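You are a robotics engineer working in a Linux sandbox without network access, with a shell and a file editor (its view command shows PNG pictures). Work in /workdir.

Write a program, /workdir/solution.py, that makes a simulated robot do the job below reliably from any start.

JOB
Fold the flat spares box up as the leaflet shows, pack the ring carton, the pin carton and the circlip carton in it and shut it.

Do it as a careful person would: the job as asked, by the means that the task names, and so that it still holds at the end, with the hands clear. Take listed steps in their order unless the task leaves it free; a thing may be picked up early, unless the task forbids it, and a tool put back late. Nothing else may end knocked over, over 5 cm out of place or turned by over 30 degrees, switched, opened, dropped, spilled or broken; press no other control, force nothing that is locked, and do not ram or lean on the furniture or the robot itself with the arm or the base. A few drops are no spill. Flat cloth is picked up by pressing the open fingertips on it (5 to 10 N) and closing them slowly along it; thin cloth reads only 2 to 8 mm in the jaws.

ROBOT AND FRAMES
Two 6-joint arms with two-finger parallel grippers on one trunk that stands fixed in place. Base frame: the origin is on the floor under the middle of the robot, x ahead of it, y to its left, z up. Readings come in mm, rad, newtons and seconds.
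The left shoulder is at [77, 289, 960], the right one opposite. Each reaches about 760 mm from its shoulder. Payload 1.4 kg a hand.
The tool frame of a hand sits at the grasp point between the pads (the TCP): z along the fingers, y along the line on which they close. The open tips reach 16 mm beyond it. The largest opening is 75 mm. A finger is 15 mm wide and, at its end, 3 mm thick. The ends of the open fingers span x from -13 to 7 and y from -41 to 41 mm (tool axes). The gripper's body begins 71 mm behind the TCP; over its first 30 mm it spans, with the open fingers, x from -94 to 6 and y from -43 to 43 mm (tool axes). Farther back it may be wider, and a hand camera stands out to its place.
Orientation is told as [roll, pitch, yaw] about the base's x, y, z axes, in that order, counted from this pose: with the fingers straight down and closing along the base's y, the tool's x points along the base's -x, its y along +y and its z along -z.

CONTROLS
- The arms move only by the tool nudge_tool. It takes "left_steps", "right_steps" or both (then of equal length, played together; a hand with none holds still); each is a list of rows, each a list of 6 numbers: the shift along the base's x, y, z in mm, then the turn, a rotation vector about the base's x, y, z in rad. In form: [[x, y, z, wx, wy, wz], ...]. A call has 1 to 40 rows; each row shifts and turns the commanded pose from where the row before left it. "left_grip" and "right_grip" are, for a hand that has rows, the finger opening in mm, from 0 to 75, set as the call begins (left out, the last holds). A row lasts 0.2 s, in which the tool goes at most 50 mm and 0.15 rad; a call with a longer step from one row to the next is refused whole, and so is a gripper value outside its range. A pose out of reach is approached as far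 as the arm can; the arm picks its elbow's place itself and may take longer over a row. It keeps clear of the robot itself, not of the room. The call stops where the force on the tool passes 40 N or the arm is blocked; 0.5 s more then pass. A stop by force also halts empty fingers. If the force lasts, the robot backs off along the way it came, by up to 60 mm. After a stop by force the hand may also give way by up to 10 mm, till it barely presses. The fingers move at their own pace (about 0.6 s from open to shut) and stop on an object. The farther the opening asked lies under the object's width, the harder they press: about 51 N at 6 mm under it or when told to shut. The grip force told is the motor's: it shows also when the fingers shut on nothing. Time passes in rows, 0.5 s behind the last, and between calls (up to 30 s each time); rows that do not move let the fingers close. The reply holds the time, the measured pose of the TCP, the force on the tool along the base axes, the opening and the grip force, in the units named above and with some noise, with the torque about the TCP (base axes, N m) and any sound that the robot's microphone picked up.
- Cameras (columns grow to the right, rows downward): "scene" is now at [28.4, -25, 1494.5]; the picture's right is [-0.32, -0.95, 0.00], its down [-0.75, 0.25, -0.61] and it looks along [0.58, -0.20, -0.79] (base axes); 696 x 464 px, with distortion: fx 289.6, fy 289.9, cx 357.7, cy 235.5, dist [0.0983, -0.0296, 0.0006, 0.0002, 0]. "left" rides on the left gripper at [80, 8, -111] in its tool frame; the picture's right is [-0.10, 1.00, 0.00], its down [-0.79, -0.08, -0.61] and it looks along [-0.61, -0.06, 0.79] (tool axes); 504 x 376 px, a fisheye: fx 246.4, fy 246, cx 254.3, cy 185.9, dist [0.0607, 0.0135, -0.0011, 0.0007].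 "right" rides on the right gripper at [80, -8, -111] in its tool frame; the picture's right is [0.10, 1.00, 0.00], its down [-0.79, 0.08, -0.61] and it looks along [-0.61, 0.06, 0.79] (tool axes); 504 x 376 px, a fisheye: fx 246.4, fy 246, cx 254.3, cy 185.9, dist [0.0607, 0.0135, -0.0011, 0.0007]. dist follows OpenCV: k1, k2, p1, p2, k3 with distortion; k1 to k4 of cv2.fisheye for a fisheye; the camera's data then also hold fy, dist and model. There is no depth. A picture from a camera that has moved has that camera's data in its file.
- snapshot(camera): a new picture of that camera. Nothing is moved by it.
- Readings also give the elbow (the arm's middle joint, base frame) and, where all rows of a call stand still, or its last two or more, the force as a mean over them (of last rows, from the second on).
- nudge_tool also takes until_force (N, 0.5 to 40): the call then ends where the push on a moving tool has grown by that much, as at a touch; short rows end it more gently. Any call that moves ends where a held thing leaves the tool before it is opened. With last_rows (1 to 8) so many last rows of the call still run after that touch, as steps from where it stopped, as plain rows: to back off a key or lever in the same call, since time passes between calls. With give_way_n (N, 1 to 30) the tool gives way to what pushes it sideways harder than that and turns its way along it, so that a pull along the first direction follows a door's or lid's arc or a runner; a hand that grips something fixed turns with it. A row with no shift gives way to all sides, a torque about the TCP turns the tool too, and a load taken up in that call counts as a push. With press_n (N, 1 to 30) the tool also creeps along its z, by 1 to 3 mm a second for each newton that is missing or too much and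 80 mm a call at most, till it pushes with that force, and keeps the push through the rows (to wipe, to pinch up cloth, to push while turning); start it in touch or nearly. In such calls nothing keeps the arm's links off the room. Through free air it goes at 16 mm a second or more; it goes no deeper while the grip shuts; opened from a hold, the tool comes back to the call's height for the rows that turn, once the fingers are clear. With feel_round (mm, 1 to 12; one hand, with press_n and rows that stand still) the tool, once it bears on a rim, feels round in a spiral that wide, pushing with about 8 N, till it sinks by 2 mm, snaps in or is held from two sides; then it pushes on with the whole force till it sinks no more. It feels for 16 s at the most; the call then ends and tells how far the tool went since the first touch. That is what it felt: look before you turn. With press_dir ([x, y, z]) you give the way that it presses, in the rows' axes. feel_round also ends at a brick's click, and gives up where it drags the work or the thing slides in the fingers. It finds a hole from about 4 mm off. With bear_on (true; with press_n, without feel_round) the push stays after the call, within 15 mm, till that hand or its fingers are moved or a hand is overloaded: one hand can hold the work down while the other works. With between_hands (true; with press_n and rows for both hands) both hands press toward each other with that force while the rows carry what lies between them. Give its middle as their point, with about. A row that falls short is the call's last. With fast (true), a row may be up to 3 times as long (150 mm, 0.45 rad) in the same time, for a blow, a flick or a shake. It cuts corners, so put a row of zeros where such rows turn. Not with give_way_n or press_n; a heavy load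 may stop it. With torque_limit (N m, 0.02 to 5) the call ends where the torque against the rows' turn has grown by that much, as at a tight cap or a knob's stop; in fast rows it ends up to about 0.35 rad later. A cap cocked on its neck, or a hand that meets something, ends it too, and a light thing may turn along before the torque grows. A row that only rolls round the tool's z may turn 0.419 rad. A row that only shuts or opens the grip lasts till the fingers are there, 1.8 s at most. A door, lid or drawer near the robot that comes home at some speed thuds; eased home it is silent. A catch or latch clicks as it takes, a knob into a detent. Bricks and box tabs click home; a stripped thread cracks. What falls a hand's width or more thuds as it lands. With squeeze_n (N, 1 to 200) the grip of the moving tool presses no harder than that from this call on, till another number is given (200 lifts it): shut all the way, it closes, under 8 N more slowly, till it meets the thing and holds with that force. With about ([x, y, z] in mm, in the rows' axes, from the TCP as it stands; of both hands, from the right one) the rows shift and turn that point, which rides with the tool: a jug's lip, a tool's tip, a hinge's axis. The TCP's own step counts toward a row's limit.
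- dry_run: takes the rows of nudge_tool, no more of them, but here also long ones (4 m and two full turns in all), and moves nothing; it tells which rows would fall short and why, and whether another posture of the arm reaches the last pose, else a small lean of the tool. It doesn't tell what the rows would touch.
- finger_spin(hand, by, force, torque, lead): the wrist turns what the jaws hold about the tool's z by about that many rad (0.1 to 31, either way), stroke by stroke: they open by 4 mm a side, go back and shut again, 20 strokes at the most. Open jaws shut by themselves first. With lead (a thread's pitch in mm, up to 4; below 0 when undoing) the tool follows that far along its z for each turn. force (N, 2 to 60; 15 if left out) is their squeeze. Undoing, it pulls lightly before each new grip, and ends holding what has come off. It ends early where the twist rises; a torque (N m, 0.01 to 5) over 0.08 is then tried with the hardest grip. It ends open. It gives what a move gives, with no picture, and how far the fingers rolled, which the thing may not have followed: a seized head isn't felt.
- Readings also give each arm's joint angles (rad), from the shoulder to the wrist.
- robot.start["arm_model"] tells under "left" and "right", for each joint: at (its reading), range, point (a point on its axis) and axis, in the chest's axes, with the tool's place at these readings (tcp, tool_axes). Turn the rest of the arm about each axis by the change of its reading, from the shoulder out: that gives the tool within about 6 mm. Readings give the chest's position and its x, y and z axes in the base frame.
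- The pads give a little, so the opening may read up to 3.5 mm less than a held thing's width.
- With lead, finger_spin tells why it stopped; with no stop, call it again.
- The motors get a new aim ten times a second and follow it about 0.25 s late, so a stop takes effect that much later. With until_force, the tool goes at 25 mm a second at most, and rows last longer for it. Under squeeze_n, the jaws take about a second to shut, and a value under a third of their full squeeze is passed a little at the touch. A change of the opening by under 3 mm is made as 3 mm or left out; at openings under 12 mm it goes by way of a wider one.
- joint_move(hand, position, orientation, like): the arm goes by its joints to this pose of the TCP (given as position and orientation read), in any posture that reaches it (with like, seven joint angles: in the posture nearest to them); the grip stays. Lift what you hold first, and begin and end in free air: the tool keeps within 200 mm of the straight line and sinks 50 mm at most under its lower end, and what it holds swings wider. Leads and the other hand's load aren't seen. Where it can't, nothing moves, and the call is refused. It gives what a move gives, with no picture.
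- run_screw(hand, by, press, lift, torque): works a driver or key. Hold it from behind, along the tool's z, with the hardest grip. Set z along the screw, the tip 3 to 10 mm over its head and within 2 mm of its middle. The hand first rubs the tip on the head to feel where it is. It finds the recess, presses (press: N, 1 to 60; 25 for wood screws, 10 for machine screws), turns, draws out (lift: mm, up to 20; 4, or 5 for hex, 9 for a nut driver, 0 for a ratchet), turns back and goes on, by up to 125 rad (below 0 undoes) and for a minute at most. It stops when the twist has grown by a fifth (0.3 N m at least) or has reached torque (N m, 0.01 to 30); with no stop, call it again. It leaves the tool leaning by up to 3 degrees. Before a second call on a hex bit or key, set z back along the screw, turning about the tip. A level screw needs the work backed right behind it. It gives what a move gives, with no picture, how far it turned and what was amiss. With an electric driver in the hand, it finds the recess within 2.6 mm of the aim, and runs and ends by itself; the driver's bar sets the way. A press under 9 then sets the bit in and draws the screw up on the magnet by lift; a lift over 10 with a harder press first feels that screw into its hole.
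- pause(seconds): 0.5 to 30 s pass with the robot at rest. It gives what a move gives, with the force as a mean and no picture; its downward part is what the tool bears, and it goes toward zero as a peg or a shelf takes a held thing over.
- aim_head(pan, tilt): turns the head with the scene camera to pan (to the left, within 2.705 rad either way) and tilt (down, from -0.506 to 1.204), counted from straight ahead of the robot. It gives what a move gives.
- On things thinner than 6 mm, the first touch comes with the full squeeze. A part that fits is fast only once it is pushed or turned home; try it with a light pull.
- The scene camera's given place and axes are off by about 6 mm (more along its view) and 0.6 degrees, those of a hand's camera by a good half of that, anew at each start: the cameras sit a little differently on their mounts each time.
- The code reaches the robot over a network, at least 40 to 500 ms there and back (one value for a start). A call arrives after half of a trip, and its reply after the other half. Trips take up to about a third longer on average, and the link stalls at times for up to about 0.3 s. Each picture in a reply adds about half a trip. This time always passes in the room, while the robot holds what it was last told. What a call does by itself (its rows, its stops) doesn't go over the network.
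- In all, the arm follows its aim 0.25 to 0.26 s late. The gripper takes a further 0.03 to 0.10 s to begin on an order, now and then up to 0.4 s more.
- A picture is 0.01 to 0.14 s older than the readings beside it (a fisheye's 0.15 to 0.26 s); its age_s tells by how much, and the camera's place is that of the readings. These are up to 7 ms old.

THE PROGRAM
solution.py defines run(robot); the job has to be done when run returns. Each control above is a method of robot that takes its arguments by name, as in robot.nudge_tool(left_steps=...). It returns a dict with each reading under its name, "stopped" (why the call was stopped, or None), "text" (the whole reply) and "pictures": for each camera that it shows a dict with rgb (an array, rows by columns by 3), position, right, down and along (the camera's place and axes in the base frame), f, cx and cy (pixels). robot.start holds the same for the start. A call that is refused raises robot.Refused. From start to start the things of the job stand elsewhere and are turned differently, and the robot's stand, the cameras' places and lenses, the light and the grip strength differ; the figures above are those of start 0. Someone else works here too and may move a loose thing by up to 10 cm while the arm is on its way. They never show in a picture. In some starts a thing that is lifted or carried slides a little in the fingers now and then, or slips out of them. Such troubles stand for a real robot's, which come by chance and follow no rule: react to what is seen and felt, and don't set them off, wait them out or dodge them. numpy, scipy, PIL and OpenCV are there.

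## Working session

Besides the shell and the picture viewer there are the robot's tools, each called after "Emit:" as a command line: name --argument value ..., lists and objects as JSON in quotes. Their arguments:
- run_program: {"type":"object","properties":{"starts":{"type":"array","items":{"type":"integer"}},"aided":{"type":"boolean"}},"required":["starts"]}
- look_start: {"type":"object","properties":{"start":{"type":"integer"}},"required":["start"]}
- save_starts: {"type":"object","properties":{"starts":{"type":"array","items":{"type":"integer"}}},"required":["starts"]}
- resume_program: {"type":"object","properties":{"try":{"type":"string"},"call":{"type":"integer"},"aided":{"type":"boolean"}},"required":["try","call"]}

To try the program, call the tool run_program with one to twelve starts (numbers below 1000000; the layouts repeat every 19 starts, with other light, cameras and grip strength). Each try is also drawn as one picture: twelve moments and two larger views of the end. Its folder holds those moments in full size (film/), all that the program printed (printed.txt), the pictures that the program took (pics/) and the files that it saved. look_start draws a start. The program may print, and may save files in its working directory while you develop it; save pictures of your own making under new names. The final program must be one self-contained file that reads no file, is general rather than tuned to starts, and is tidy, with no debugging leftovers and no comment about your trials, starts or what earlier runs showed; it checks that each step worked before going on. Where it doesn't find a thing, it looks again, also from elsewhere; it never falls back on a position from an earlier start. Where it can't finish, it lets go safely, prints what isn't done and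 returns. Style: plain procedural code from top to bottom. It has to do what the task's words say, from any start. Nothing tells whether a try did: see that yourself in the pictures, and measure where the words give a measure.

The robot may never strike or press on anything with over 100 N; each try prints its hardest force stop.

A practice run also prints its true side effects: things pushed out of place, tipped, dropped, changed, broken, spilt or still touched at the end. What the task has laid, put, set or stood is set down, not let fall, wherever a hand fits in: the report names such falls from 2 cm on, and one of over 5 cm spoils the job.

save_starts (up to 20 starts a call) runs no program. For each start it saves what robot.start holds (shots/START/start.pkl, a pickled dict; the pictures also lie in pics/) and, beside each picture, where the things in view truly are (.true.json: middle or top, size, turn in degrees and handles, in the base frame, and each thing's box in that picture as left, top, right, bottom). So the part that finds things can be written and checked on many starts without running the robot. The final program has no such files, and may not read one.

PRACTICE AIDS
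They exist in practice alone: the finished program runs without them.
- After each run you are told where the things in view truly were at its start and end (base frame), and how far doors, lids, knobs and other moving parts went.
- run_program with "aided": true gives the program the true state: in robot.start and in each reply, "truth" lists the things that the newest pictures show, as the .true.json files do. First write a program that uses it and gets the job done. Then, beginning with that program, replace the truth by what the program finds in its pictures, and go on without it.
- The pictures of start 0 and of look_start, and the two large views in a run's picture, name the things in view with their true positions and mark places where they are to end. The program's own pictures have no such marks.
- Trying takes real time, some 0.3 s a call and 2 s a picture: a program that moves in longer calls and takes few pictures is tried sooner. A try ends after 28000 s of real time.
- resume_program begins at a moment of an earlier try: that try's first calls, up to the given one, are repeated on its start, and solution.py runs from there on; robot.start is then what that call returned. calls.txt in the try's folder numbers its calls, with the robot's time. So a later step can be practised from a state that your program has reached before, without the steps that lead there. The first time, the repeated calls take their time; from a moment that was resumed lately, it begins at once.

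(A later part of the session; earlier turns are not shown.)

```bash
cd /workdir && cat src/a_base.py src/b_state.py
```

```text
"""Folds a flat mailer box, packs three cartons in it and shuts it.

Lengths are in mm and angles in rad unless a name says otherwise. A pose is a
pair (position, rotation matrix) in the robot's base frame. The box frame has
its origin in the middle of the floor panel, u along the creases of the front
and back walls, v toward the lid and w up.
"""
from types import SimpleNamespace

import cv2
import numpy as np
from scipy.spatial.transform import Rotation

HANDS = ("left", "right")
OTHER = {"left": "right", "right": "left"}
EX, EY, EZ = np.eye(3)
DOWN = np.diag([-1.0, 1.0, -1.0])
DEG = np.pi / 180


class Failed(Exception):
    """A step of the job could not be done."""


# ---------------------------------------------------------------- geometry

def unit(v):
    v = np.asarray(v, float)
    return v / np.maximum(np.linalg.norm(v, axis=-1, keepdims=True), 1e-12)


def turn(rotvec):
    return Rotation.from_rotvec(rotvec).as_matrix()


def turn_between(start, end):
    return Rotation.from_matrix(end @ np.swapaxes(start, -1, -2)).as_rotvec()


def spin(axis, angle):
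    """Rotation matrices about base axis 0, 1 or 2."""
    angle = np.asarray(angle, float)
    i, j = (axis + 1) % 3, (axis + 2) % 3
    m = np.zeros(angle.shape + (3, 3))
    m[..., axis, axis] = 1
    m[..., i, i] = m[..., j, j] = np.cos(angle)
    m[..., j, i] = np.sin(angle)
    m[..., i, j] = -np.sin(angle)
    return m


def place(pose, points):
    return np.asarray(points, float) @ pose[1].T + pose[0]


def local(pose, points):
    return (np.asarray(points, float) - pose[0]) @ pose[1]


def wrap(angle):
    return (angle + np.pi) % (2 * np.pi) - np.pi


def project(lens, pose, points):
    """Pixels of base-frame points for a camera at pose."""
    q = local(pose, points)
    d = lens["dist"]
    if lens["model"] == "fisheye":
        r = np.hypot(q[..., 0], q[..., 1])
        angle = np.minimum(np.arctan2(r, q[..., 2]), 1.9)
        t = angle ** 2
        scale = angle * (1 + t * (d[0] + t * (d[1] + t * (d[2] + t * d[3])))) / np.maximum(r, 1e-9)
        x, y = q[..., 0] * scale, q[..., 1] * scale
    else:
        depth = np.maximum(q[..., 2], 1.0)
        a, b = q[..., 0] / depth, q[..., 1] / depth
        t = np.minimum(a * a + b * b, 3.0)
        k = 1 + t * (d[0] + t * (d[1] + t * d[4]))
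        x = a * k + 2 * d[2] * a * b + d[3] * (t + 2 * a * a)
        y = b * k + 2 * d[3] * a * b + d[2] * (t + 2 * b * b)
    return np.stack([lens["f"] * x + lens["cx"], lens["fy"] * y + lens["cy"]], -1)


def told_pose(picture):
    u, _, vt = np.linalg.svd(np.array([picture[k] for k in ("right", "down", "along")], float).T)
    return np.array(picture["position"], float), u @ vt


# ---------------------------------------------------------------- the arms

ARM_BASE = {"left": np.array([60.0, 300.0, 960.0]), "right": np.array([60.0, -300.0, 960.0])}
SHOULDER, UPPER_ARM, WRIST_DROP = 20.0, 264.0, 74.0
FOREARM = np.array([245.0, 0.0, 60.0])
WRIST_IN_TOOL = np.array([-44.0, 0.0, -166.3])
JOINT_LOW = np.array([-2.5, -1.536, 0.035, -1.536, -1.536, -2.059])
JOINT_HIGH = np.array([2.5, 2.059, 3.054, 1.536, 1.536, 2.059])
LINK_MASS = np.array([1.3, 0.95, 0.45, 0.4, 0.75])


def chain(hand, q):
    """Tool position and rotation, and a point on and the axis of each joint."""
    q = np.asarray(q, float)
    yaw = spin(2, q[..., 0])
    fore = q[..., 1] + q[..., 2] - np.pi / 2
    pitch = yaw @ spin(1, fore + q[..., 3] - np.pi / 2)
    side = pitch @ spin(0, q[..., 4])
    rot = side @ spin(2, q[..., 5]) @ DOWN
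    shoulder = ARM_BASE[hand] + yaw[..., 0] * SHOULDER
    elbow = shoulder + (yaw @ spin(1, q[..., 1]))[..., 2] * UPPER_ARM
    knuckle = elbow + yaw @ spin(1, fore) @ FOREARM
    wrist = knuckle - pitch[..., 2] * WRIST_DROP
    points = np.stack([ARM_BASE[hand] + 0 * wrist, shoulder, elbow, knuckle, wrist, wrist], -2)
    axes = np.stack([yaw[..., 2], yaw[..., 1], yaw[..., 1], yaw[..., 1], pitch[..., 0], side[..., 2]], -2)
    return wrist - rot @ WRIST_IN_TOOL, rot, points, axes


def solve_joints(hand, position, rot):
    """Joint angles for tool poses, and how far (rad) they stay inside their ranges."""
    wrist = position + rot @ WRIST_IN_TOOL - ARM_BASE[hand]
    q0 = np.arctan2(wrist[..., 1], wrist[..., 0])
    m = spin(2, -q0) @ rot @ DOWN
    q4 = -np.arcsin(np.clip(m[..., 1, 2], -1, 1))
    pitch = np.arctan2(m[..., 0, 2], m[..., 2, 2])
    q5 = np.arctan2(m[..., 1, 0], m[..., 1, 1])
    r = np.hypot(wrist[..., 0], wrist[..., 1]) - SHOULDER + WRIST_DROP * np.sin(pitch)
    z = wrist[..., 2] + WRIST_DROP * np.cos(pitch)
    fore = np.linalg.norm(FOREARM)
    cos_bend = (r * r + z * z - UPPER_ARM ** 2 - fore ** 2) / (2 * UPPER_ARM * fore)
    bend = np.arccos(np.clip(cos_bend, -1, 1))
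    q1 = np.arctan2(r, z) - np.arctan2(fore * np.sin(bend), UPPER_ARM + fore * np.cos(bend))
    q2 = bend + np.arctan2(FOREARM[2], FOREARM[0])
    q = np.stack([q0, q1, q2, pitch - q1 - q2 + np.pi, q4, q5], -1)
    room = np.minimum(q - JOINT_LOW, JOINT_HIGH - q).min(-1)
    return q, np.minimum(room, bend - 0.2 - np.maximum(cos_bend - 1, 0) * 3)


def gravity_load(hand, q):
    """Rough torque (N m) of the arm's weight about each joint."""
    tool, _, points, axes = chain(hand, q)
    ends = np.concatenate([points[..., 1:5, :], (0.75 * points[..., 5, :] + 0.25 * tool)[..., None, :],
                           (0.45 * points[..., 5, :] + 0.55 * tool)[..., None, :]], -2)
    middles = (ends[..., :-1, :] + ends[..., 1:, :]) / 2
    lever = middles[..., None, :, :] - points[..., :, None, :]
    carried = np.arange(1, 6)[None, :] >= np.arange(6)[:, None]
    moment = (lever * (carried * LINK_MASS)[..., None]).sum(-2)
    return -9.81e-3 * (moment[..., 1] * axes[..., 0] - moment[..., 0] * axes[..., 1])


def twist_matrix(points, axes, at):
    """Shift and turn of the point at for a unit turn about each axis."""
    return np.vstack([np.cross(axes, at - points).T, axes.T])


# The hand, in tool axes. A finger is a claw: rows give z, its x from and to, and its thickness.
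FINGER = np.array([[16, -5, 6, 2.5], [8, -11, 6.7, 3.5], [0, -18, 7.3, 6], [-10, -27, 8, 8.5], [-22, -37, 9, 12],
                   [-40, -55, 10.5, 19], [-50, -75, 11.5, 24], [-62, -94, 12, 25]])
TIP = np.array([0.5, 0.0, 16.0])


def finger_points(opening, side):
    z = np.array([16, 12, 8, 4, 0, -5, -10, -16, -22, -28, -34, -40, -45, -50, -56, -62.0])
    back, front, thick = (np.interp(-z, -FINGER[:, 0], FINGER[:, k]) for k in (1, 2, 3))
    return np.array([[x, side * (opening / 2 + y), z[i]] for i in range(len(z))
                     for x in np.linspace(back[i], front[i], 2 + int((front[i] - back[i]) / 25))
                     for y in (0, thick[i])])


def grid_points(xs, ys, zs):
    return np.stack(np.meshgrid(xs, ys, zs), -1).reshape(-1, 3).astype(float)


PALM = grid_points(np.linspace(-94, 15, 5), np.linspace(-48, 48, 5), [-63, -92])
BARREL = np.array([[-44 + 32 * np.cos(a), 32 * np.sin(a), z]
                   for a in np.arange(8) * np.pi / 4 for z in (-120, -160, -195)])
CAMERA_BODY = np.vstack([grid_points([68, 108], [-25, 25], [-102, -142]), grid_points([15, 40], [-6, 6], [-120])])


def hand_parts(opening):
    return [finger_points(opening, 1), finger_points(opening, -1), PALM, BARREL, CAMERA_BODY]


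# ---------------------------------------------------------------- the box

HALF_CARD = 1.5
WALL_U, WALL_V, WALL_H = 96.5, 71.5, 48.1


def mirrored(half):
    return half + [(-u, v) for u, v in half[::-1]]


def box_panels():
    """Name, parent, a point of its crease, the way it extends from there, and its flat outline."""
    panels = [("floor", None, (0, 0), (0, 0), mirrored([(96.5, -71.5), (96.5, 71.5)]))]
    for s, tag in ((-1, "-"), (1, "+")):
        side = [(96.5, -68.3), (144.6, -68.3), (144.6, 68.3), (96.5, 68.3)]
        front = [(99.8, -68.3), (99.8, -126.8), (132, -126.8), (142.7, -107), (142.7, -68.3)]
        back = [(99.8, 68.3), (142.4, 68.3), (142.4, 105), (132.2, 124), (99.8, 124)]
        panels += [("side" + tag, "floor", (s * 96.5, 0), (s, 0), [(s * u, v) for u, v in side]),
                   ("front ear" + tag, "side" + tag, (0, -68.3), (0, -1), [(s * u, v) for u, v in front]),
                   ("back ear" + tag, "side" + tag, (0, 68.3), (0, 1), [(s * u, v) for u, v in back])]
    panels += [("front", "floor", (0, -71.5), (0, -1), mirrored([(97.8, -119.6), (97.8, -71.5)])),
               ("rim", "front", (0, -119.6), (0, -1), mirrored([(94, -126.6), (94, -119.6)])),
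               ("inner", "rim", (0, -126.6), (0, -1), mirrored([(91, -170.6), (94, -126.6)])),
               ("back", "floor", (0, 71.5), (0, 1), mirrored([(96, 71.5), (96, 119.6)])),
               ("lid", "back", (0, 119.6), (0, 1), mirrored([(92, 119.6), (92, 252.6)])),
               ("flap", "lid", (0, 252.6), (0, 1), mirrored([(86, 252.6), (75.5, 292)]))]
    wing = [(92, 127), (104, 130.5), (112, 138.3), (122, 152.3), (131.4, 171), (131.4, 231), (92, 245)]
    for s, tag in ((-1, "-"), (1, "+")):
        panels.append(("wing" + tag, "lid", (s * 92, 0), (s, 0), [(s * u, v) for u, v in wing]))
    names = [p[0] for p in panels]
    made = []
    for name, parent, point, way, outline in panels:
        corners = np.array(outline, float)
        ahead = np.roll(corners, -1, 0) - corners
        normals = unit(ahead[:, ::-1] * [1, -1])
        normals *= np.sign(((corners - corners.mean(0)) * normals).sum(1))[:, None]
        index = len(made)
        made.append(SimpleNamespace(
            name=name, parent=names.index(parent) if parent else -1, point=np.array([*point, 0.0]),
            way=np.array([*way, 0.0]), axis=np.cross([*way, 0.0], EZ), corners=corners, normals=normals,
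            limits=(corners * normals).sum(1),
            line=(made[names.index(parent)].line + [index]) if parent else []))
    return made


PANELS = box_panels()
INDEX = {p.name: i for i, p in enumerate(PANELS)}
TAG = {-1: "-", 1: "+"}
MOVED_BY = np.array([[k in p.line for k in range(1, len(PANELS))] for p in PANELS])


def panel_poses(box, folds):
    """Pose of every panel's flat coordinates; folds has the crease angle of each panel but the floor."""
    poses = [box]
    for panel, angle in zip(PANELS[1:], folds):
        rot = turn(panel.axis * angle)
        parent = poses[panel.parent]
        poses.append((place(parent, panel.point - rot @ panel.point), parent[1] @ rot))
    return poses


def outside(panel, flat_points):
    """How far points of a panel's plane lie outside its outline (below 0: inside)."""
    return (flat_points[..., :2] @ panel.normals.T - panel.limits).max(-1)


def panel_distance(panel, pose, points):
    q = local(pose, points)
    return np.hypot(np.maximum(outside(panel, q), 0), q[..., 2]) - HALF_CARD


def ray_depths(poses, eye, points, grow=0.0):
    """For each panel, where the rays from eye meet it, as a share of the way to points."""
    depths = np.full((len(PANELS), len(points)), np.inf)
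    for k, (panel, pose) in enumerate(zip(PANELS, poses)):
        start = local(pose, eye)
        way = (points - eye) @ pose[1]
        share = -start[2] / np.where(np.abs(way[:, 2]) < 1e-9, 1e-9, way[:, 2])
        hit = (share > 0) & (outside(panel, start + way * share[:, None]) < grow)
        depths[k, hit] = share[hit]
    return depths


def outline_samples(step=5.0):
    """Points on the panels' edges: panel, place, outward normal, and whether the edge is a crease."""
    rows = []
    for k, panel in enumerate(PANELS):
        for a, b, normal in zip(panel.corners, np.roll(panel.corners, -1, 0), panel.normals):
            length = np.linalg.norm(b - a)
            beyond = (a + b) / 2 + 0.5 * normal
            own = k > 0 and outside(PANELS[panel.parent], beyond) < 0
            if any(c.parent == k and outside(c, beyond) < 0 for c in PANELS) or length < 9:
                continue
            for s in np.linspace(3, length - 3, max(2, int(length / step))):
                p = a + (b - a) * s / length
                if panel.name == "inner" and normal[1] < -0.9:
                    if min(abs(abs(p[0]) - 35.5), abs(abs(p[0]) - 68.5)) < 3:
                        continue
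                    p = p - [0, 3.1 * (35.5 < abs(p[0]) < 68.5)]
                rows.append([k, *p, 0, *normal, 0, own])
    rows = np.array(rows)
    return SimpleNamespace(panel=rows[:, 0].astype(int), at=rows[:, 1:4], normal=rows[:, 4:7], crease=rows[:, 7] > 0)


EDGES = outline_samples()

# ---------------------------------------------------------------- what is known
# One Kalman filter holds the box's pose, its crease angles, the head camera's error and, for each
# arm, the errors that lie between its motors' readings and its true hand and camera.

BOX, FOLDS, HEAD = slice(0, 6), slice(6, 20), slice(20, 26)
JOINT_TERMS = 7
ARM_SPREAD = np.concatenate([
    [.015, .015, .015, .04, .04, .04], [.002, .002, .002, .003, .003, .003], [.008] * 6, [.008] * 6,
    [0, .001, .002, .01, .02, .02], [.002, .001, .001, .002, .002, .003], [0, 0, 0, .003, .003, .003],
    [3, 3, 3, .006, .006, .006], [2.5, 2.5, 2.5, .005, .005, .005]]) + 1e-6
ARM = {hand: slice(26 + i * len(ARM_SPREAD), 26 + (i + 1) * len(ARM_SPREAD)) for i, hand in enumerate(HANDS)}
HOME_JOINTS = np.array([0.0, 0.5, 1.6, 0.8, 0.0, 0.0])
TABLE_GUESS = 740.0
JOINT_LAG = np.array([.007, .006, .016, .016, .014, .013])
LAG_PER_LOAD = np.array([0, .0019, 0, .003, 0, 0])
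JOINT_STIFFNESS = np.array([80.0, 80.0, 80.0, 10.0, 10.0, 10.0])  # N m per rad between aim and reading
JOINT_FLEX = np.array([.0006, .0006, .0012, .008, .009, .009])     # rad per N m between reading and link


def told_tool(reply, hand):
    rot = Rotation.from_euler("xyz", reply[hand + "_orientation"]).as_matrix() @ DOWN
    return np.array(reply[hand + "_position"], float), rot


def new_job(robot):
    start = robot.start
    spread = np.concatenate([[1, 1, 15, 1e-4, 1e-4, 1e-2], [1e-3] * 14, [4, 4, 6, .008, .008, .008],
                             ARM_SPREAD, ARM_SPREAD])
    job = SimpleNamespace(robot=robot, x=np.zeros(len(spread)), cov=np.diag(spread ** 2), arms={}, reply=start,
                          obstacles={}, leaflet=(EX, 2000.0), random=np.random.default_rng(0), variety=0.0)
    job.x[2] = TABLE_GUESS + HALF_CARD
    for hand in HANDS:
        tool = told_tool(start, hand)
        camera = told_pose(start["pictures"][hand])
        q = solve_joints(hand, *tool)[0]
        job.arms[hand] = SimpleNamespace(
            q=q, aim=q.copy(), way=np.zeros(6), opening=start[hand + "_grip_width"], lost=0.001,
            mount=(local(tool, camera[0]), tool[1].T @ camera[1]), lag_scale=np.ones(6), holds=None)
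    return job


def box_pose(x):
    return x[:3].copy(), spin(2, x[5]) @ spin(1, x[4]) @ spin(0, x[3])


def fold(job, name):
    return job.x[FOLDS][INDEX[name] - 1]


def expect(job, name, angle, spread):
    """Tells the filter that a crease has been moved."""
    i = FOLDS.start + INDEX[name] - 1
    job.x[i] = angle
    job.cov[i, :] = job.cov[:, i] = 0
    job.cov[i, i] = spread ** 2


def loosen(job, shift=0.0, folds=0.0):
    """Tells the filter that the box may have slid and its creases may have crept."""
    i = np.array([0, 1, 5])
    job.cov[i, i] += (shift * np.array([1, 1, 1 / 120])) ** 2
    i = np.arange(FOLDS.start, FOLDS.stop)
    job.cov[i, i] += (folds * (job.x[FOLDS] > 3 * DEG)) ** 2


def joint_terms(hand, q, way):
    """What each joint's error is made of: a constant, a wandering rest, runout, sag and play."""
    load = gravity_load(hand, q)
    one = np.ones_like(load)
    return np.stack([one, one, np.sin(q - HOME_JOINTS), np.cos(q - HOME_JOINTS) - 1,
                     load - [0, 7, 5, 0.4, 0, 0], way * one, np.tanh(load / 0.05)], -2)


def arm_errors(job, hand):
    values = job.x[ARM[hand]].reshape(-1, 6)
    return values[:JOINT_TERMS], values[JOINT_TERMS], values[JOINT_TERMS + 1]


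def true_chain(job, hand, q, way):
    joints, foot, _ = arm_errors(job, hand)
    position, rot, points, axes = chain(hand, q + (joint_terms(hand, q, way) * joints).sum(-2))
    lean = (ARM_BASE[hand] + foot[:3], turn(foot[3:]))
    return (place(lean, position - ARM_BASE[hand]), lean[1] @ rot,
            place(lean, points - ARM_BASE[hand]), axes @ lean[1].T)


def joint_lag(job, hand, q):
    """How far each joint stays behind its aim through friction."""
    return (JOINT_LAG + LAG_PER_LOAD * np.abs(gravity_load(hand, q))) * job.arms[hand].lag_scale


def joint_strain(job, hand):
    """The torque (N m) with which each joint pushes, beyond what friction explains."""
    arm = job.arms[hand]
    lag = 1.2 * joint_lag(job, hand, arm.q)
    return JOINT_STIFFNESS * (arm.aim - arm.q - np.clip(arm.aim - arm.q, -lag, lag))


def tool_pose(job, hand):
    arm = job.arms[hand]
    return true_chain(job, hand, arm.q - JOINT_FLEX * joint_strain(job, hand), arm.way)[:2]


def tip_place(job, hand, tip=TIP):
    return place(tool_pose(job, hand), tip)


def motor_joints(job, hand, position, rot):
    """The joint readings at which the true hand has these poses, and their room to the joints' ends."""
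    joints, foot, _ = arm_errors(job, hand)
    lean = (ARM_BASE[hand] + foot[:3], turn(foot[3:]))
    true, room = solve_joints(hand, local(lean, position) + ARM_BASE[hand], lean[1].T @ rot)
    q = true - joints[0]
    q = true - (joint_terms(hand, q, 0.0) * joints).sum(-2)
    slack = np.minimum(np.minimum(q - JOINT_LOW, JOINT_HIGH - q).min(-1), q[..., 2] - 0.44)
    return q, np.where(room < -0.1, room, slack)


def camera_mount(job, hand):
    mount, error = job.arms[hand].mount, arm_errors(job, hand)[2]
    return mount[0] + error[:3], turn(error[3:]) @ mount[1]


def camera_state(job, name, picture):
    """The camera's true pose, and how a change of the filter's state shifts and turns it."""
    told = told_pose(picture)
    slope = np.zeros((6, len(job.x)))
    if name == "scene":
        error = job.x[HEAD]
        slope[:, HEAD] = np.kron(np.eye(2), told[1])
        return (place(told, error[:3]), told[1] @ turn(error[3:])), slope
    arm = job.arms[name]
    rot = told[1] @ arm.mount[1].T
    q = solve_joints(name, told[0] - rot @ arm.mount[0], rot)[0]
    position, rot, points, axes = true_chain(job, name, q, arm.way)
    mount = camera_mount(job, name)
    eye = place((position, rot), mount[0])
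    twist = twist_matrix(points, axes, eye)
    foot = np.hstack([np.eye(6)[:, :3], twist_matrix(ARM_BASE[name], np.eye(3), eye)])
    slope[:, ARM[name]] = np.hstack([twist * term for term in joint_terms(name, q, arm.way)]
                                    + [foot, np.kron(np.eye(2), rot)])
    return (eye, rot @ mount[1]), slope


def absorb(job, slope, prior, change, posterior):
    """Takes into the filter what a fit found out about the quantities slope @ state."""
    gain = np.linalg.solve(prior, slope @ job.cov).T
    job.x = job.x + gain @ change
    job.cov = job.cov - gain @ (prior - posterior) @ gain.T
    job.cov = (job.cov + job.cov.T) / 2


def take_reply(job, reply):
    job.reply = reply
    for hand in HANDS:
        arm = job.arms[hand]
        q = solve_joints(hand, *told_tool(reply, hand))[0]
        keep = np.exp(-np.linalg.norm(q - arm.q) ** 1.5 / 0.8)
        i = np.arange(6, 12) + ARM[hand].start
        job.x[i] *= keep
        job.cov[i, :] *= keep
        job.cov[:, i] *= keep
        job.cov[i, i] += (1 - keep ** 2) * ARM_SPREAD[6:12] ** 2
        arm.q, arm.opening = q, reply[hand + "_grip_width"]


def arm_shapes(job, hand):
    """Point clouds whose hulls cover the hand and the arm's links."""
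    arm = job.arms[hand]
    position, rot, points, axes = true_chain(job, hand, arm.q, arm.way)
    ball = unit(grid_points([-1, 0, 1], [-1, 0, 1], [-1, 0, 1]))
    links = [np.concatenate([a + (b - a) * s + ball * radius for s in np.linspace(0, 1, 4)])
             for a, b, radius in ((points[0] - [0, 0, 60], points[1], 60), (points[1], points[2], 58),
                                  (points[2], points[3], 62), (points[3], points[4], 62),
                                  (points[4], points[4] + 80 * axes[4], 38))]
    return [place((position, rot), part) for part in hand_parts(arm.opening)] + links
```

```bash
cd /workdir && cat dev/y6.py dev/common.py
```

```text
def grip_frames(spot, outward, slants, flips=(1, -1)):
    """Tool poses in a panel's frame whose fingertips reach to spot from outside."""
    rots = []
    for slant in slants:
        z = -spin(2, slant * DEG) @ outward
        rots += [np.column_stack([np.cross(flip * EZ, z), flip * EZ, z]) for flip in flips]
    rots = np.array(rots)
    return np.array([*spot, 0]) - rots @ TIP, rots

def grip_path(stages, name, frames):
    poses = [stage[INDEX[name]] for stage in stages]
    return (np.stack([place(pose, frames[0]) for pose in poses], 1), np.stack([pose[1] @ frames[1] for pose in poses], 1))

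def crease_angle(poses, k):
    panel = PANELS[k]
    way = poses[panel.parent][1].T @ poses[k][1] @ panel.way
    return np.arctan2(way[2], way @ panel.way)

def bending_wrench(job, poses, name, point):
    """Force and moment at a point of a panel that hold the creases between it and the floor at their angles."""
    rows, moments = [], []
    for k in PANELS[INDEX[name]].line:
        panel, rest = PANELS[k], job.x[FOLDS][k - 1]
        axis = poses[k][1] @ panel.axis
        rows.append(np.r_[np.cross(axis, point - place(poses[k], panel.point)), 150 * axis])
        moments.append(crease_moment(panel.name) * np.clip((crease_angle(poses, k) - rest) / max(13 * DEG, 0.9 * rest), -1, 1))
    return np.linalg.lstsq(np.array(rows), moments, rcond=0.02)[0] * [1, 1, 1, 150, 150, 150]

def grip_wrenches(job, stages, name, spot):
    return np.array([bending_wrench(job, poses, name, place(poses[INDEX[name]], [*spot, 0])) for poses in stages])

def plan_grip(job, move):
    options = []
    for keys in move.ways:
        stroke = SimpleNamespace(keys=keys, pushes=[0] * len(keys))
        stages = stroke_stages(job, stroke, 7)[0]
        for spot, outward, slants in move.grips:
            frames = grip_frames(spot, outward, slants)
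            positions, rots = grip_path(stages, move.panel, frames)
            positions = np.concatenate([positions[:, :1] - move.approach * rots[:, :1, :, 2], positions], 1)
            rots = np.concatenate([rots[:, :1], rots], 1)
            wrenches = grip_wrenches(job, stages[:1] + stages, move.panel, spot)
            for hand in HANDS:
                rated = path_costs(job, hand, positions, rots, 3, stages[:1] + stages, wrenches, [move.panel] + move.touched, FINGER_SIDE != 0)
                for i in range(len(rated.keep)):
                    k = rated.keep[i]
                    options.append(SimpleNamespace(hand=hand, cost=rated.costs[i] + (1 + rots[k, :, 2, 2]).max(), balls=rated.balls[i], aimed=rated.aimed[i], rot=rots[k, 0], place=spot,
                        frame=(frames[0][k:k+1], frames[1][k:k+1]), stroke=stroke, at=(spot, slants[k // 2], k % 2, {n: round(a / DEG) for n, a in keys[-1].items()}),
                        points=positions[k] + rots[k] @ TIP, forces=wrenches[:, :3]))
    return pair_up(job, options, move.support, stages)

def turn_gripped(job, plan, move):
    hand = plan.hand
    stages = stroke_stages(job, plan.stroke, 30)[0]
    positions, rots = (a[0] for a in grip_path(stages, move.panel, plan.frame))
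    wrenches = grip_wrenches(job, stages, move.panel, plan.place)
    follow(job, {hand: (positions[:1], rots[:1])}, {hand: 0}, rest=5, squeeze_n=25)
    print('   grip', job.reply[hand + '_grip_width'], trs()); snap(job, hand)
    for part in np.array_split(np.arange(30), 3):
        follow(job, {hand: (positions[part], rots[part])}, pushes={hand: wrenches[part]})
        print('   ', (tool_pose(job, hand)[0] - positions[part[-1]]) @ box_pose(job.x)[1], turn_between(rots[part[-1]], tool_pose(job, hand)[1]) @ box_pose(job.x)[1] / DEG, job.reply[hand + '_grip_width'], trs())
    wait(job, 3); snap(job, hand, 'scene'); print('   held', trs())
    last = plan.stroke.keys[-1]; rest = {n: max(plan.stroke.keys[0][n], KEPT_SHARE * max(key[n] for key in plan.stroke.keys)) for n in last}
    stages = stroke_stages(job, SimpleNamespace(keys=[last, rest], pushes=[0, 0]), 12)[0]
    positions, rots = (a[0] for a in grip_path(stages, move.panel, plan.frame))
    follow(job, {hand: (positions, rots)}, pushes={hand: np.linspace(0.8, 0, 12)[:, None] * wrenches[-1]}); print('   back', trs())
    follow(job, {hand: (positions[-1:], rots[-1:])}, {hand: 26}, rest=2, squeeze_n=200)
    slide(job, hand, (positions[-1] - (move.approach + 5) * rots[-1][:, 2], rots[-1]), 12); glance(job, hand)

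def grip_turn(job, move):
    plan = plan_grip(job, move); describe(job, plan); hand = plan.hand
    take_hold(job, plan)
    for last in (0, 1):
        plan.stroke.keys[0] = {n: fold(job, n) for n in plan.stroke.keys[0]}
        positions, rots = (a[0] for a in grip_path([present_panels(job)], move.panel, plan.frame))
        if not last:
            travel(job, hand, (positions[0] - move.approach * rots[0][:, 2], rots[0]), 45); glance(job, hand)
    slide(job, hand, (positions[0], rots[0]), 10); settle(job, hand, (positions[0], rots[0]))
    turn_gripped(job, plan, move)

def lidset(job):
    known(job)
    lift_edge(job, SimpleNamespace(crease='lid', panel='flap', spots=[np.array([u, 292.]) for u in (0, -40, 40)], rise=40 * DEG, support='floor', giving={'back': 7 * DEG, 'flap': 4 * DEG}, stride=45))

def lidlift(job):
    K = lambda b, l: dict(back=b * DEG, lid=l * DEG)
    move = SimpleNamespace(panel='lid', ways=[[K(10, 42), K(50, 32), K(88, l)] for l in (12, 4)], grips=[(np.array([u, 234.]), EY, [-30, -15, 0, 15, 30]) for u in (-40, 0, 40)], touched=['flap'], approach=20, support='floor')
    plan = plan_grip(job, move); describe(job, plan); hand = plan.hand
    take_hold(job, plan)
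    for last in (0, 1):
        stages = stroke_stages(job, SimpleNamespace(keys=[{n: fold(job, n) for n in ('back', 'lid')}, plan.stroke.keys[0]], pushes=[0, 0]), 12)[0]
        edge = np.array([place(poses[INDEX['flap']], [plan.place[0], 292, 0]) for poses in stages])
        end, rot = (a[0, 0] for a in grip_path(stages[-1:], 'lid', plan.frame))
        normal = stages[-1][INDEX['lid']][1][:, 2]
        path = end + edge - edge[-1] + np.interp(np.arange(12), [0, 2, 8, 11], [8, 22, 22, 0])[:, None] * normal - np.interp(np.arange(12), [0, 3, 9], [34, 34, 0])[:, None] * rot[:, 2]
        if not last:
            travel(job, hand, (path[0] - 40 * rot[:, 2], rot), 48); glance(job, hand)
    slide(job, hand, (path[0], rot), 12)
    through(job, hand, path[1:10], rot, np.zeros(3), np.minimum(np.arange(9) / 3, 1)[:, None] * 0.9 * normal); print('   scooped', trs())
    turn_gripped(job, plan, move)

def shift_box(job, x, y, yaw):
    park(job, 'left')
    options = []
    def stages(n): return [folded(job, dict(zip(('x', 'y', 'yaw'), p))) for p in np.linspace(job.x[[0, 1, 5]], [x, y, yaw], n)]
    for u in (-40, 0, 40):
        frames = grip_frames(np.array([u, -96.]), -EY, np.arange(-40, 41, 10)); frames = frames[0] + 3 * EZ, frames[1]
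        positions, rots = grip_path(stages(4), 'front', frames)
        for hand in HANDS[1:]:
            rated = path_costs(job, hand, positions, rots, PINCH_OPENING, stages(4), np.zeros(3), FRONT_PANELS, FINGER_SIDE != 0)
            options += [SimpleNamespace(hand=hand, cost=rated.costs[i] + 1 + rots[k, 0, 2, 2], rot=rots[k, 0], u=u) for i, k in enumerate(rated.keep)]
    plan = min(options, key=lambda o: o.cost); hand = plan.hand; print('   shift', hand, plan.cost, plan.u)
    pinch_front(job, hand, np.array([plan.u, -68, 24.]), plan.rot)
    tool = tool_pose(job, hand); box = box_pose(job.x); held = local(box, tool[0]), box[1].T @ tool[1]
    poses = [s[0] for s in stages(16)][1:]
    follow(job, {hand: (np.array([place(p, held[0]) for p in poses]), np.array([p[1] @ held[1] for p in poses]))}, free=True)
    tool = tool_pose(job, hand); rot = tool[1] @ held[1].T; p = tool[0] - rot @ held[0]
    job.x[[0, 1, 5]] = p[0], p[1], heading_of(rot[:, 0]); loosen(job, 4)
    through(job, hand, [tool[0] - EZ] * 4, tool[1], np.zeros(3), np.outer([0.1, 0.2, 0.35, 0.5], -HOLD_FORCE * EZ)); job.arms[hand].hold_aim = job.arms[hand].aim.copy()
    glance(job, hand)
def wing(job, s):
    name = 'wing' + TAG[s]; b, l, w = fold(job, 'back'), fold(job, 'lid'), fold(job, name)
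    ways = [[{'back': b, name: w}, {'back': b + t * DEG, name: w + 40 * DEG}, {'back': b + t * DEG, name: 148 * DEG}] for t in (0, -15, 15)]
    grip_turn(job, SimpleNamespace(panel=name, ways=ways, grips=[(np.array([s * 117, 219.]), EY, [-s * a for a in (-10, 0, 10, 20, 30)])], touched=['lid', '~flap'], approach=45, support='front'))
def flap(job):
    b, l, w = fold(job, 'back'), fold(job, 'lid'), fold(job, 'flap')
    ways = [[{'back': b, 'lid': l, 'flap': w}, {'back': 25 * DEG, 'lid': 10 * DEG, 'flap': 70 * DEG}, {'back': t * DEG, 'lid': 5 * DEG, 'flap': 120 * DEG}] for t in (20,)]
    grip_turn(job, SimpleNamespace(panel='flap', ways=ways, grips=[(np.array([u, 272.]), EY, [-30, -15, 0, 15, 30]) for u in (-20, 0, 20)], touched=[], approach=45, support='front'))
VERBOSE = False
DEV_STEPS = [('lidset', lidset), ('lidlift', lidlift), ('turn', lambda job: shift_box(job, 425, 130, 50 * DEG)), ('wingm', lambda job: wing(job, -1)), ('wingp', lambda job: wing(job, 1))]
DEV.quiet = 's- s+ fe- fe+ fr rim in be- be+'.split()
def tipbox(job,h,T=TIP): return local(box_pose(job.x),tip_place(job,h,T))
def tr(name): return DEV.truth.get(TRUE_NAMES[SHORT.index(name)],{}).get('now',np.nan)
def tb(): return DEV.truth['flat spares box']['centre']+[DEV.truth['flat spares box']['yaw'],DEV.truth['flat spares box']['tilt']]
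def wait(job,s): take_reply(job,job.robot.pause(seconds=s))
def cheat(job):
    for n,k in zip(TRUE_NAMES,PANELS[1:]):
        t=DEV.truth.get(n,{}).get('now')
        if t is not None: expect(job,k.name,t*DEG,1*DEG)
def trs(): return ' '.join('%s %.0f'%(k,tr(k)) for k in SHORT if abs(tr(k))>1.5 and k not in DEV.__dict__.get('quiet',()))+(' TILT %.0f'%tb()[4] if 'flat spares box' in DEV.truth and tb()[4]>1 else '')
def glance(job,hand):
    pic=take_picture(job,hand); cheat(job); loosen(job,2.5); v=new_view(job,hand,pic); fit=fit_box(job,v)
    if fit.count>=25 and fit.share>.5: absorb_fit(job,fit)
    cheat(job); b=tb() if 'flat spares box' in DEV.truth else [0]*5
    print('%4d %s %.2f/%d box %.0f %.0f %.1f y%.1f (%.0f %.0f y%.0f)'%(DEV.calls,hand[0],fit.share,fit.count,*job.x[:3],job.x[5]/DEG,b[0],b[1],b[3]),trs())
def describe(job,p):
    if p is None: print('   no plan'); return
    B=box_pose(job.x)[1]
    print('   plan',p.hand,'cost %.2f total %.2f'%(p.cost,p.total),'at',p.at,'z',(B.T@p.rot[:,2]*100).round(),'x',(B.T@p.rot[:,0]*100).round(),'hold',getattr(p,'spot',[0,0])[:2],(B.T@p.hold_rot[:,2]*100).round())
def known(job):
    job.leaflet=(unit([1,0,-.25]),unit([1,0,-.25])@[job.x[0]+250,0,740]); job.random=np.random.default_rng(0); job.variety=0
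    for c,n,kw,r in DEV.log+[(0,0,0,job.robot.start)]:
        for t in r.get('truth',[]) or []:
            if 'carton' in t['name'] and t['name'] not in job.obstacles: job.obstacles[t['name']]=(np.array(t['centre']),np.hypot(*t['size'][:2])/2)
def go(job,plan,p,f,rows=5,label=''):
    h=plan.hand; B=box_pose(job.x); here=tip_place(job,h,plan.tip); goal=in_box(job,p); f=B[1]@np.array(f,float)
    f0=getattr(plan,'f',f); s=np.linspace(0,1,rows+1)[1:,None]; F=f0+s*(f-f0); plan.f=f
    through(job,h,here+s*(goal-here),plan.rot,plan.tip,F,F)
    print('   ',label,'aim',np.array(p,float),'F',B[1].T@f,'at',tipbox(job,h,plan.tip),trs())
def snap(job,*names):
    for n in names: take_picture(job,n)
```

```bash
cd /workdir && cat src/d_motion.py src/e_survey.py
```

```text
# ---------------------------------------------------------------- moving

ROW_SHIFT, ROW_TURN = 46.0, 0.14
MOST_LEAD = 95.0  # how far the motors' aim may lie beyond the hand before the arm counts as blocked


def lead_joints(job, hand, path, offset=0.0):
    """Aims that make the joints follow path in spite of their friction, and the way each last went."""
    arm = job.arms[hand]
    lag = joint_lag(job, hand, path)
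    play = arm_errors(job, hand)[0][5]
    before, way = arm.q + play * arm.way - JOINT_FLEX * joint_strain(job, hand), arm.way.copy()
    aims = []
    for q, dead, push in zip(path, lag, offset + 0 * path):
        way = np.clip(way + (q - before) / 0.0015, -1, 1)
        aims.append(q + way * (dead - play) + push)
        before = q
    return np.array(aims), way


def rows_for(hand, aims):
    """Splits each step between aims so that no row is too long. Returns the number of rows for each step."""
    position, rot = chain(hand, aims)[:2]
    shift = np.linalg.norm(np.diff(position, axis=0), axis=1)
    angle = np.linalg.norm(turn_between(rot[:-1], rot[1:]), axis=1)
    return np.maximum(np.ceil(np.maximum(shift / ROW_SHIFT, angle / ROW_TURN) * 1.04), 1).astype(int)


def send(job, aims, grips=None, rest=0, **options):
    """Plays joint aims (the same number for each hand named). Returns why it stopped early, or None."""
    aims = {hand: np.vstack([job.arms[hand].aim, a, np.repeat(a[-1:], rest, 0)]) for hand, a in aims.items()}
    parts = np.max([rows_for(hand, a) for hand, a in aims.items()], 0)
    times = np.r_[0, np.concatenate([k + np.arange(1, n + 1) / n for k, n in enumerate(parts)])]
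    aims = {hand: np.stack([np.interp(times, np.arange(len(a)), a[:, j]) for j in range(6)], 1)
            for hand, a in aims.items()}
    for first in range(0, len(times) - 1, 40):
        call = dict(options)
        for hand, a in aims.items():
            position, rot = chain(hand, a[first:first + 41])[:2]
            rows = np.hstack([np.diff(position, axis=0), turn_between(rot[:-1], rot[1:])])
            call[hand + "_steps"] = rows.round(6).tolist()
            if first == 0 and grips and grips.get(hand) is not None:
                call[hand + "_grip"] = float(grips[hand])
            job.arms[hand].aim = a[first:first + 41][-1]
        reply = job.robot.nudge_tool(**call)
        take_reply(job, reply)
        if reply["stopped"] or "out of reach" in reply["text"]:
            for hand in aims:
                job.arms[hand].aim, job.arms[hand].lost = job.arms[hand].q.copy(), 0.03
            return reply["stopped"] or "out of reach"
    return None


def follow(job, paths, grips=None, rest=0, free=False, pushes=None, beside=None, **options):
    """Moves true hands through poses, one for each row. With free, nothing touches them at the end."""
    aims, ways, starts = dict(beside or {}), {}, {}
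    for hand, (positions, rots) in paths.items():
        q, room = motor_joints(job, hand, positions, rots)
        if room.min() < -0.03:
            raise Failed(f"the {hand} hand cannot reach where it is needed")
        offset = push_offset(hand, q, pushes[hand]) if pushes and hand in pushes else 0.0
        aims[hand], ways[hand] = lead_joints(job, hand, q, offset)
        lead = np.linalg.norm(chain(hand, aims[hand])[0] - chain(hand, q)[0], axis=1, keepdims=True)
        aims[hand] = aims[hand] - offset * np.maximum(1 - MOST_LEAD / lead, 0)
        aims[hand] = np.clip(aims[hand], JOINT_LOW + 0.005, JOINT_HIGH - 0.005)
        starts[hand] = np.vstack([job.arms[hand].q, q])
    stopped = send(job, aims, grips, rest, **options)
    for hand in paths:
        job.arms[hand].way = ways[hand]
        if free and not stopped:
            learn_lag(job, hand, starts[hand])
    return stopped


def learn_lag(job, hand, path):
    """After a free move, corrects the aim that the robot is thought to hold, by where the joints came to rest."""
    arm = job.arms[hand]
    went = np.array([(path[-1] - path[k]) * arm.way for k in range(max(len(path) - 4, 0), len(path) - 1)]).max(0)
    clear = went > 0.006 + 2 * (arm.lost > 0.01) * JOINT_LAG
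    lag = joint_lag(job, hand, arm.q)
    miss = (arm.aim - arm.q - arm.way * lag) * clear
    gain = arm.lost ** 2 / (arm.lost ** 2 + 0.003 ** 2)
    arm.aim = arm.aim - gain * miss
    arm.lag_scale = np.clip(arm.lag_scale + 0.08 * (1 - gain) * miss * arm.way / lag, 0.6, 1.6)
    arm.lost = np.hypot(np.sqrt(1 - gain * clear) * arm.lost, 0.0005)


def push_offset(hand, q, pushes):
    """How far beyond q the joints have to be aimed for the fingertips to press with these forces (N).

    Three more columns, if there are any, give a moment (N mm).
    """
    pushes = np.asarray(pushes, float)[..., None, :]
    position, rot, points, axes = chain(hand, q)
    torques = (np.cross(axes, (position + rot @ TIP)[..., None, :] - points) * pushes[..., :3]).sum(-1)
    if pushes.shape[-1] > 3:
        torques = torques + (axes * pushes[..., 3:]).sum(-1)
    return torques / 1000 * (1 / JOINT_STIFFNESS + JOINT_FLEX)


def line(start, end, step=25.0, tip=TIP, rows=None):
    """Poses from start (left out) to end that move the point tip along a straight line."""
    a, b = place(start, tip), place(end, tip)
    rotvec = turn_between(start[1], end[1])
    rows = rows or int(max(np.linalg.norm(b - a) / step, np.linalg.norm(rotvec) / min(step / 220, 0.11))) + 1
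    share = np.arange(1, rows + 1)[:, None] / rows
    rots = turn(share * rotvec) @ start[1]
    return a + share * (b - a) - rots @ tip, rots


def at_tip(point, rot, tip=TIP):
    return np.asarray(point, float) - rot @ tip, rot


def joined(*paths):
    return np.concatenate([p[0] for p in paths]), np.concatenate([p[1] for p in paths])


def settle(job, hand, pose, tip=TIP, within=1.2, tries=4):
    """Corrects a free hand till the point tip is where pose puts it."""
    for _ in range(tries):
        if np.linalg.norm(tip_place(job, hand, tip) - place(pose, tip)) < within:
            break
        follow(job, {hand: line(tool_pose(job, hand), pose, tip=tip, rows=1)}, free=True)


def slide(job, hand, pose, step=25.0, grip=None, tip=TIP, free=True, **options):
    return follow(job, {hand: line(tool_pose(job, hand), pose, step, tip)}, {hand: grip}, free=free, **options)


def swing(job, goals, grips=None, rest=0):
    """Moves hands by their joints to true poses."""
    ends = {hand: motor_joints(job, hand, *pose)[0] for hand, pose in goals.items()}
    rows = max(int(max(np.abs(q - job.arms[hand].q).max() / 0.11,
                       np.linalg.norm(goals[hand][0] - tool_pose(job, hand)[0]) / 38)) for hand, q in ends.items()) + 2
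    share = np.sin(np.arange(1, rows + 1)[:, None] / rows * 1.2) / np.sin(1.2)
    paths = {hand: true_chain(job, hand, job.arms[hand].q + share * (q - job.arms[hand].q), 0.0)[:2]
             for hand, q in ends.items()}
    return follow(job, paths, grips, rest, free=True)


def hand_rotation(heading, lean, lean_heading=None):
    """The fingers' tips lean toward lean_heading; upright, the camera looks toward heading."""
    lean_heading = heading if lean_heading is None else lean_heading
    return spin(2, lean_heading) @ spin(1, -np.asarray(lean)) @ spin(2, heading - np.asarray(lean_heading)) @ DOWN


def bearing(hand, point):
    return np.arctan2(point[1] - ARM_BASE[hand][1], point[0] - ARM_BASE[hand][0])


def park_pose(hand):
    side = np.sign(ARM_BASE[hand][1])
    return np.array([290.0, side * 450, 985.0]), hand_rotation(side * 0.55, 0.15)


# ---------------------------------------------------------------- finding the blank

def in_box(job, point):
    return place(box_pose(job.x), point)


def box_heading(job, way):
    """Base-frame heading of a level direction of the box frame."""
    return job.x[5] + np.arctan2(way[1], way[0])


def look(job, name):
    """Takes a picture and corrects the filter by the box's edges in it."""
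    view = new_view(job, name, take_picture(job, name))
    fit = fit_box(job, view)
    view.good = fit.count >= 25 and fit.share > 0.5
    if view.good:
        absorb_fit(job, fit)
    view.fit = fit
    return view


def aim_head(job, point):
    pan = np.arctan2(point[1], point[0])
    take_reply(job, job.robot.aim_head(pan=float(pan), tilt=1.0))


def locate_blank(job):
    swing(job, {hand: park_pose(hand) for hand in HANDS}, {hand: 75 for hand in HANDS})
    for pan in (0.2, -0.3, 0.7):
        aim_head(job, [1, np.tan(pan)])
        view = new_view(job, "scene", take_picture(job, "scene"))
        score, x, y, yaw = find_blank(job, view)
        if score < 0.5:
            continue
        job.x[[0, 1, 5]] = x, y, wrap(yaw)
        loosen(job, shift=12)
        fit = fit_box(job, view)
        if fit.share > 0.6:
            absorb_fit(job, fit)
            return
    raise Failed("the flat box was not found")


def view_pose(job, hand, target, distance, heading, lean, lean_heading):
    """The hand's pose from which its camera sees target just clear of the fingertips."""
    rot = hand_rotation(heading, lean, lean_heading)
    eye, axes = camera_mount(job, hand)
    return np.asarray(target) - rot @ (eye + distance * unit(axes @ [0, -0.2, 1])), rot


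def calibrate(job, hand):
    """Looks at the flat blank from several postures, which shows the arm's and the camera's errors."""
    middle = in_box(job, [0, 30, 0])
    toward = bearing(hand, middle)
    fingers = 0
    for twist, sideways, distance in ((0, 0, 300), (0.9, 0.3, 260), (-0.9, -0.3, 260), (0, 0, 235)):
        for lean in np.arange(0, 1.0, 0.1):
            tilt = np.hypot(lean, sideways)
            pose = view_pose(job, hand, middle, distance, toward + twist, tilt, toward + np.arctan2(sideways, lean))
            pose[0][2] = max(pose[0][2], job.x[2] + 75)
            if motor_joints(job, hand, *pose)[1] > 0.12:
                swing(job, {hand: pose}, rest=1)
                picture = take_picture(job, hand)
                if fingers < 2:
                    fingers += fit_fingers(job, hand, picture)
                fit = fit_box(job, new_view(job, hand, picture))
                if fit.share > 0.6:
                    absorb_fit(job, fit)
                break
    swing(job, {hand: park_pose(hand)})


def survey(job):
    locate_blank(job)
    for hand in HANDS:
        calibrate(job, hand)
```

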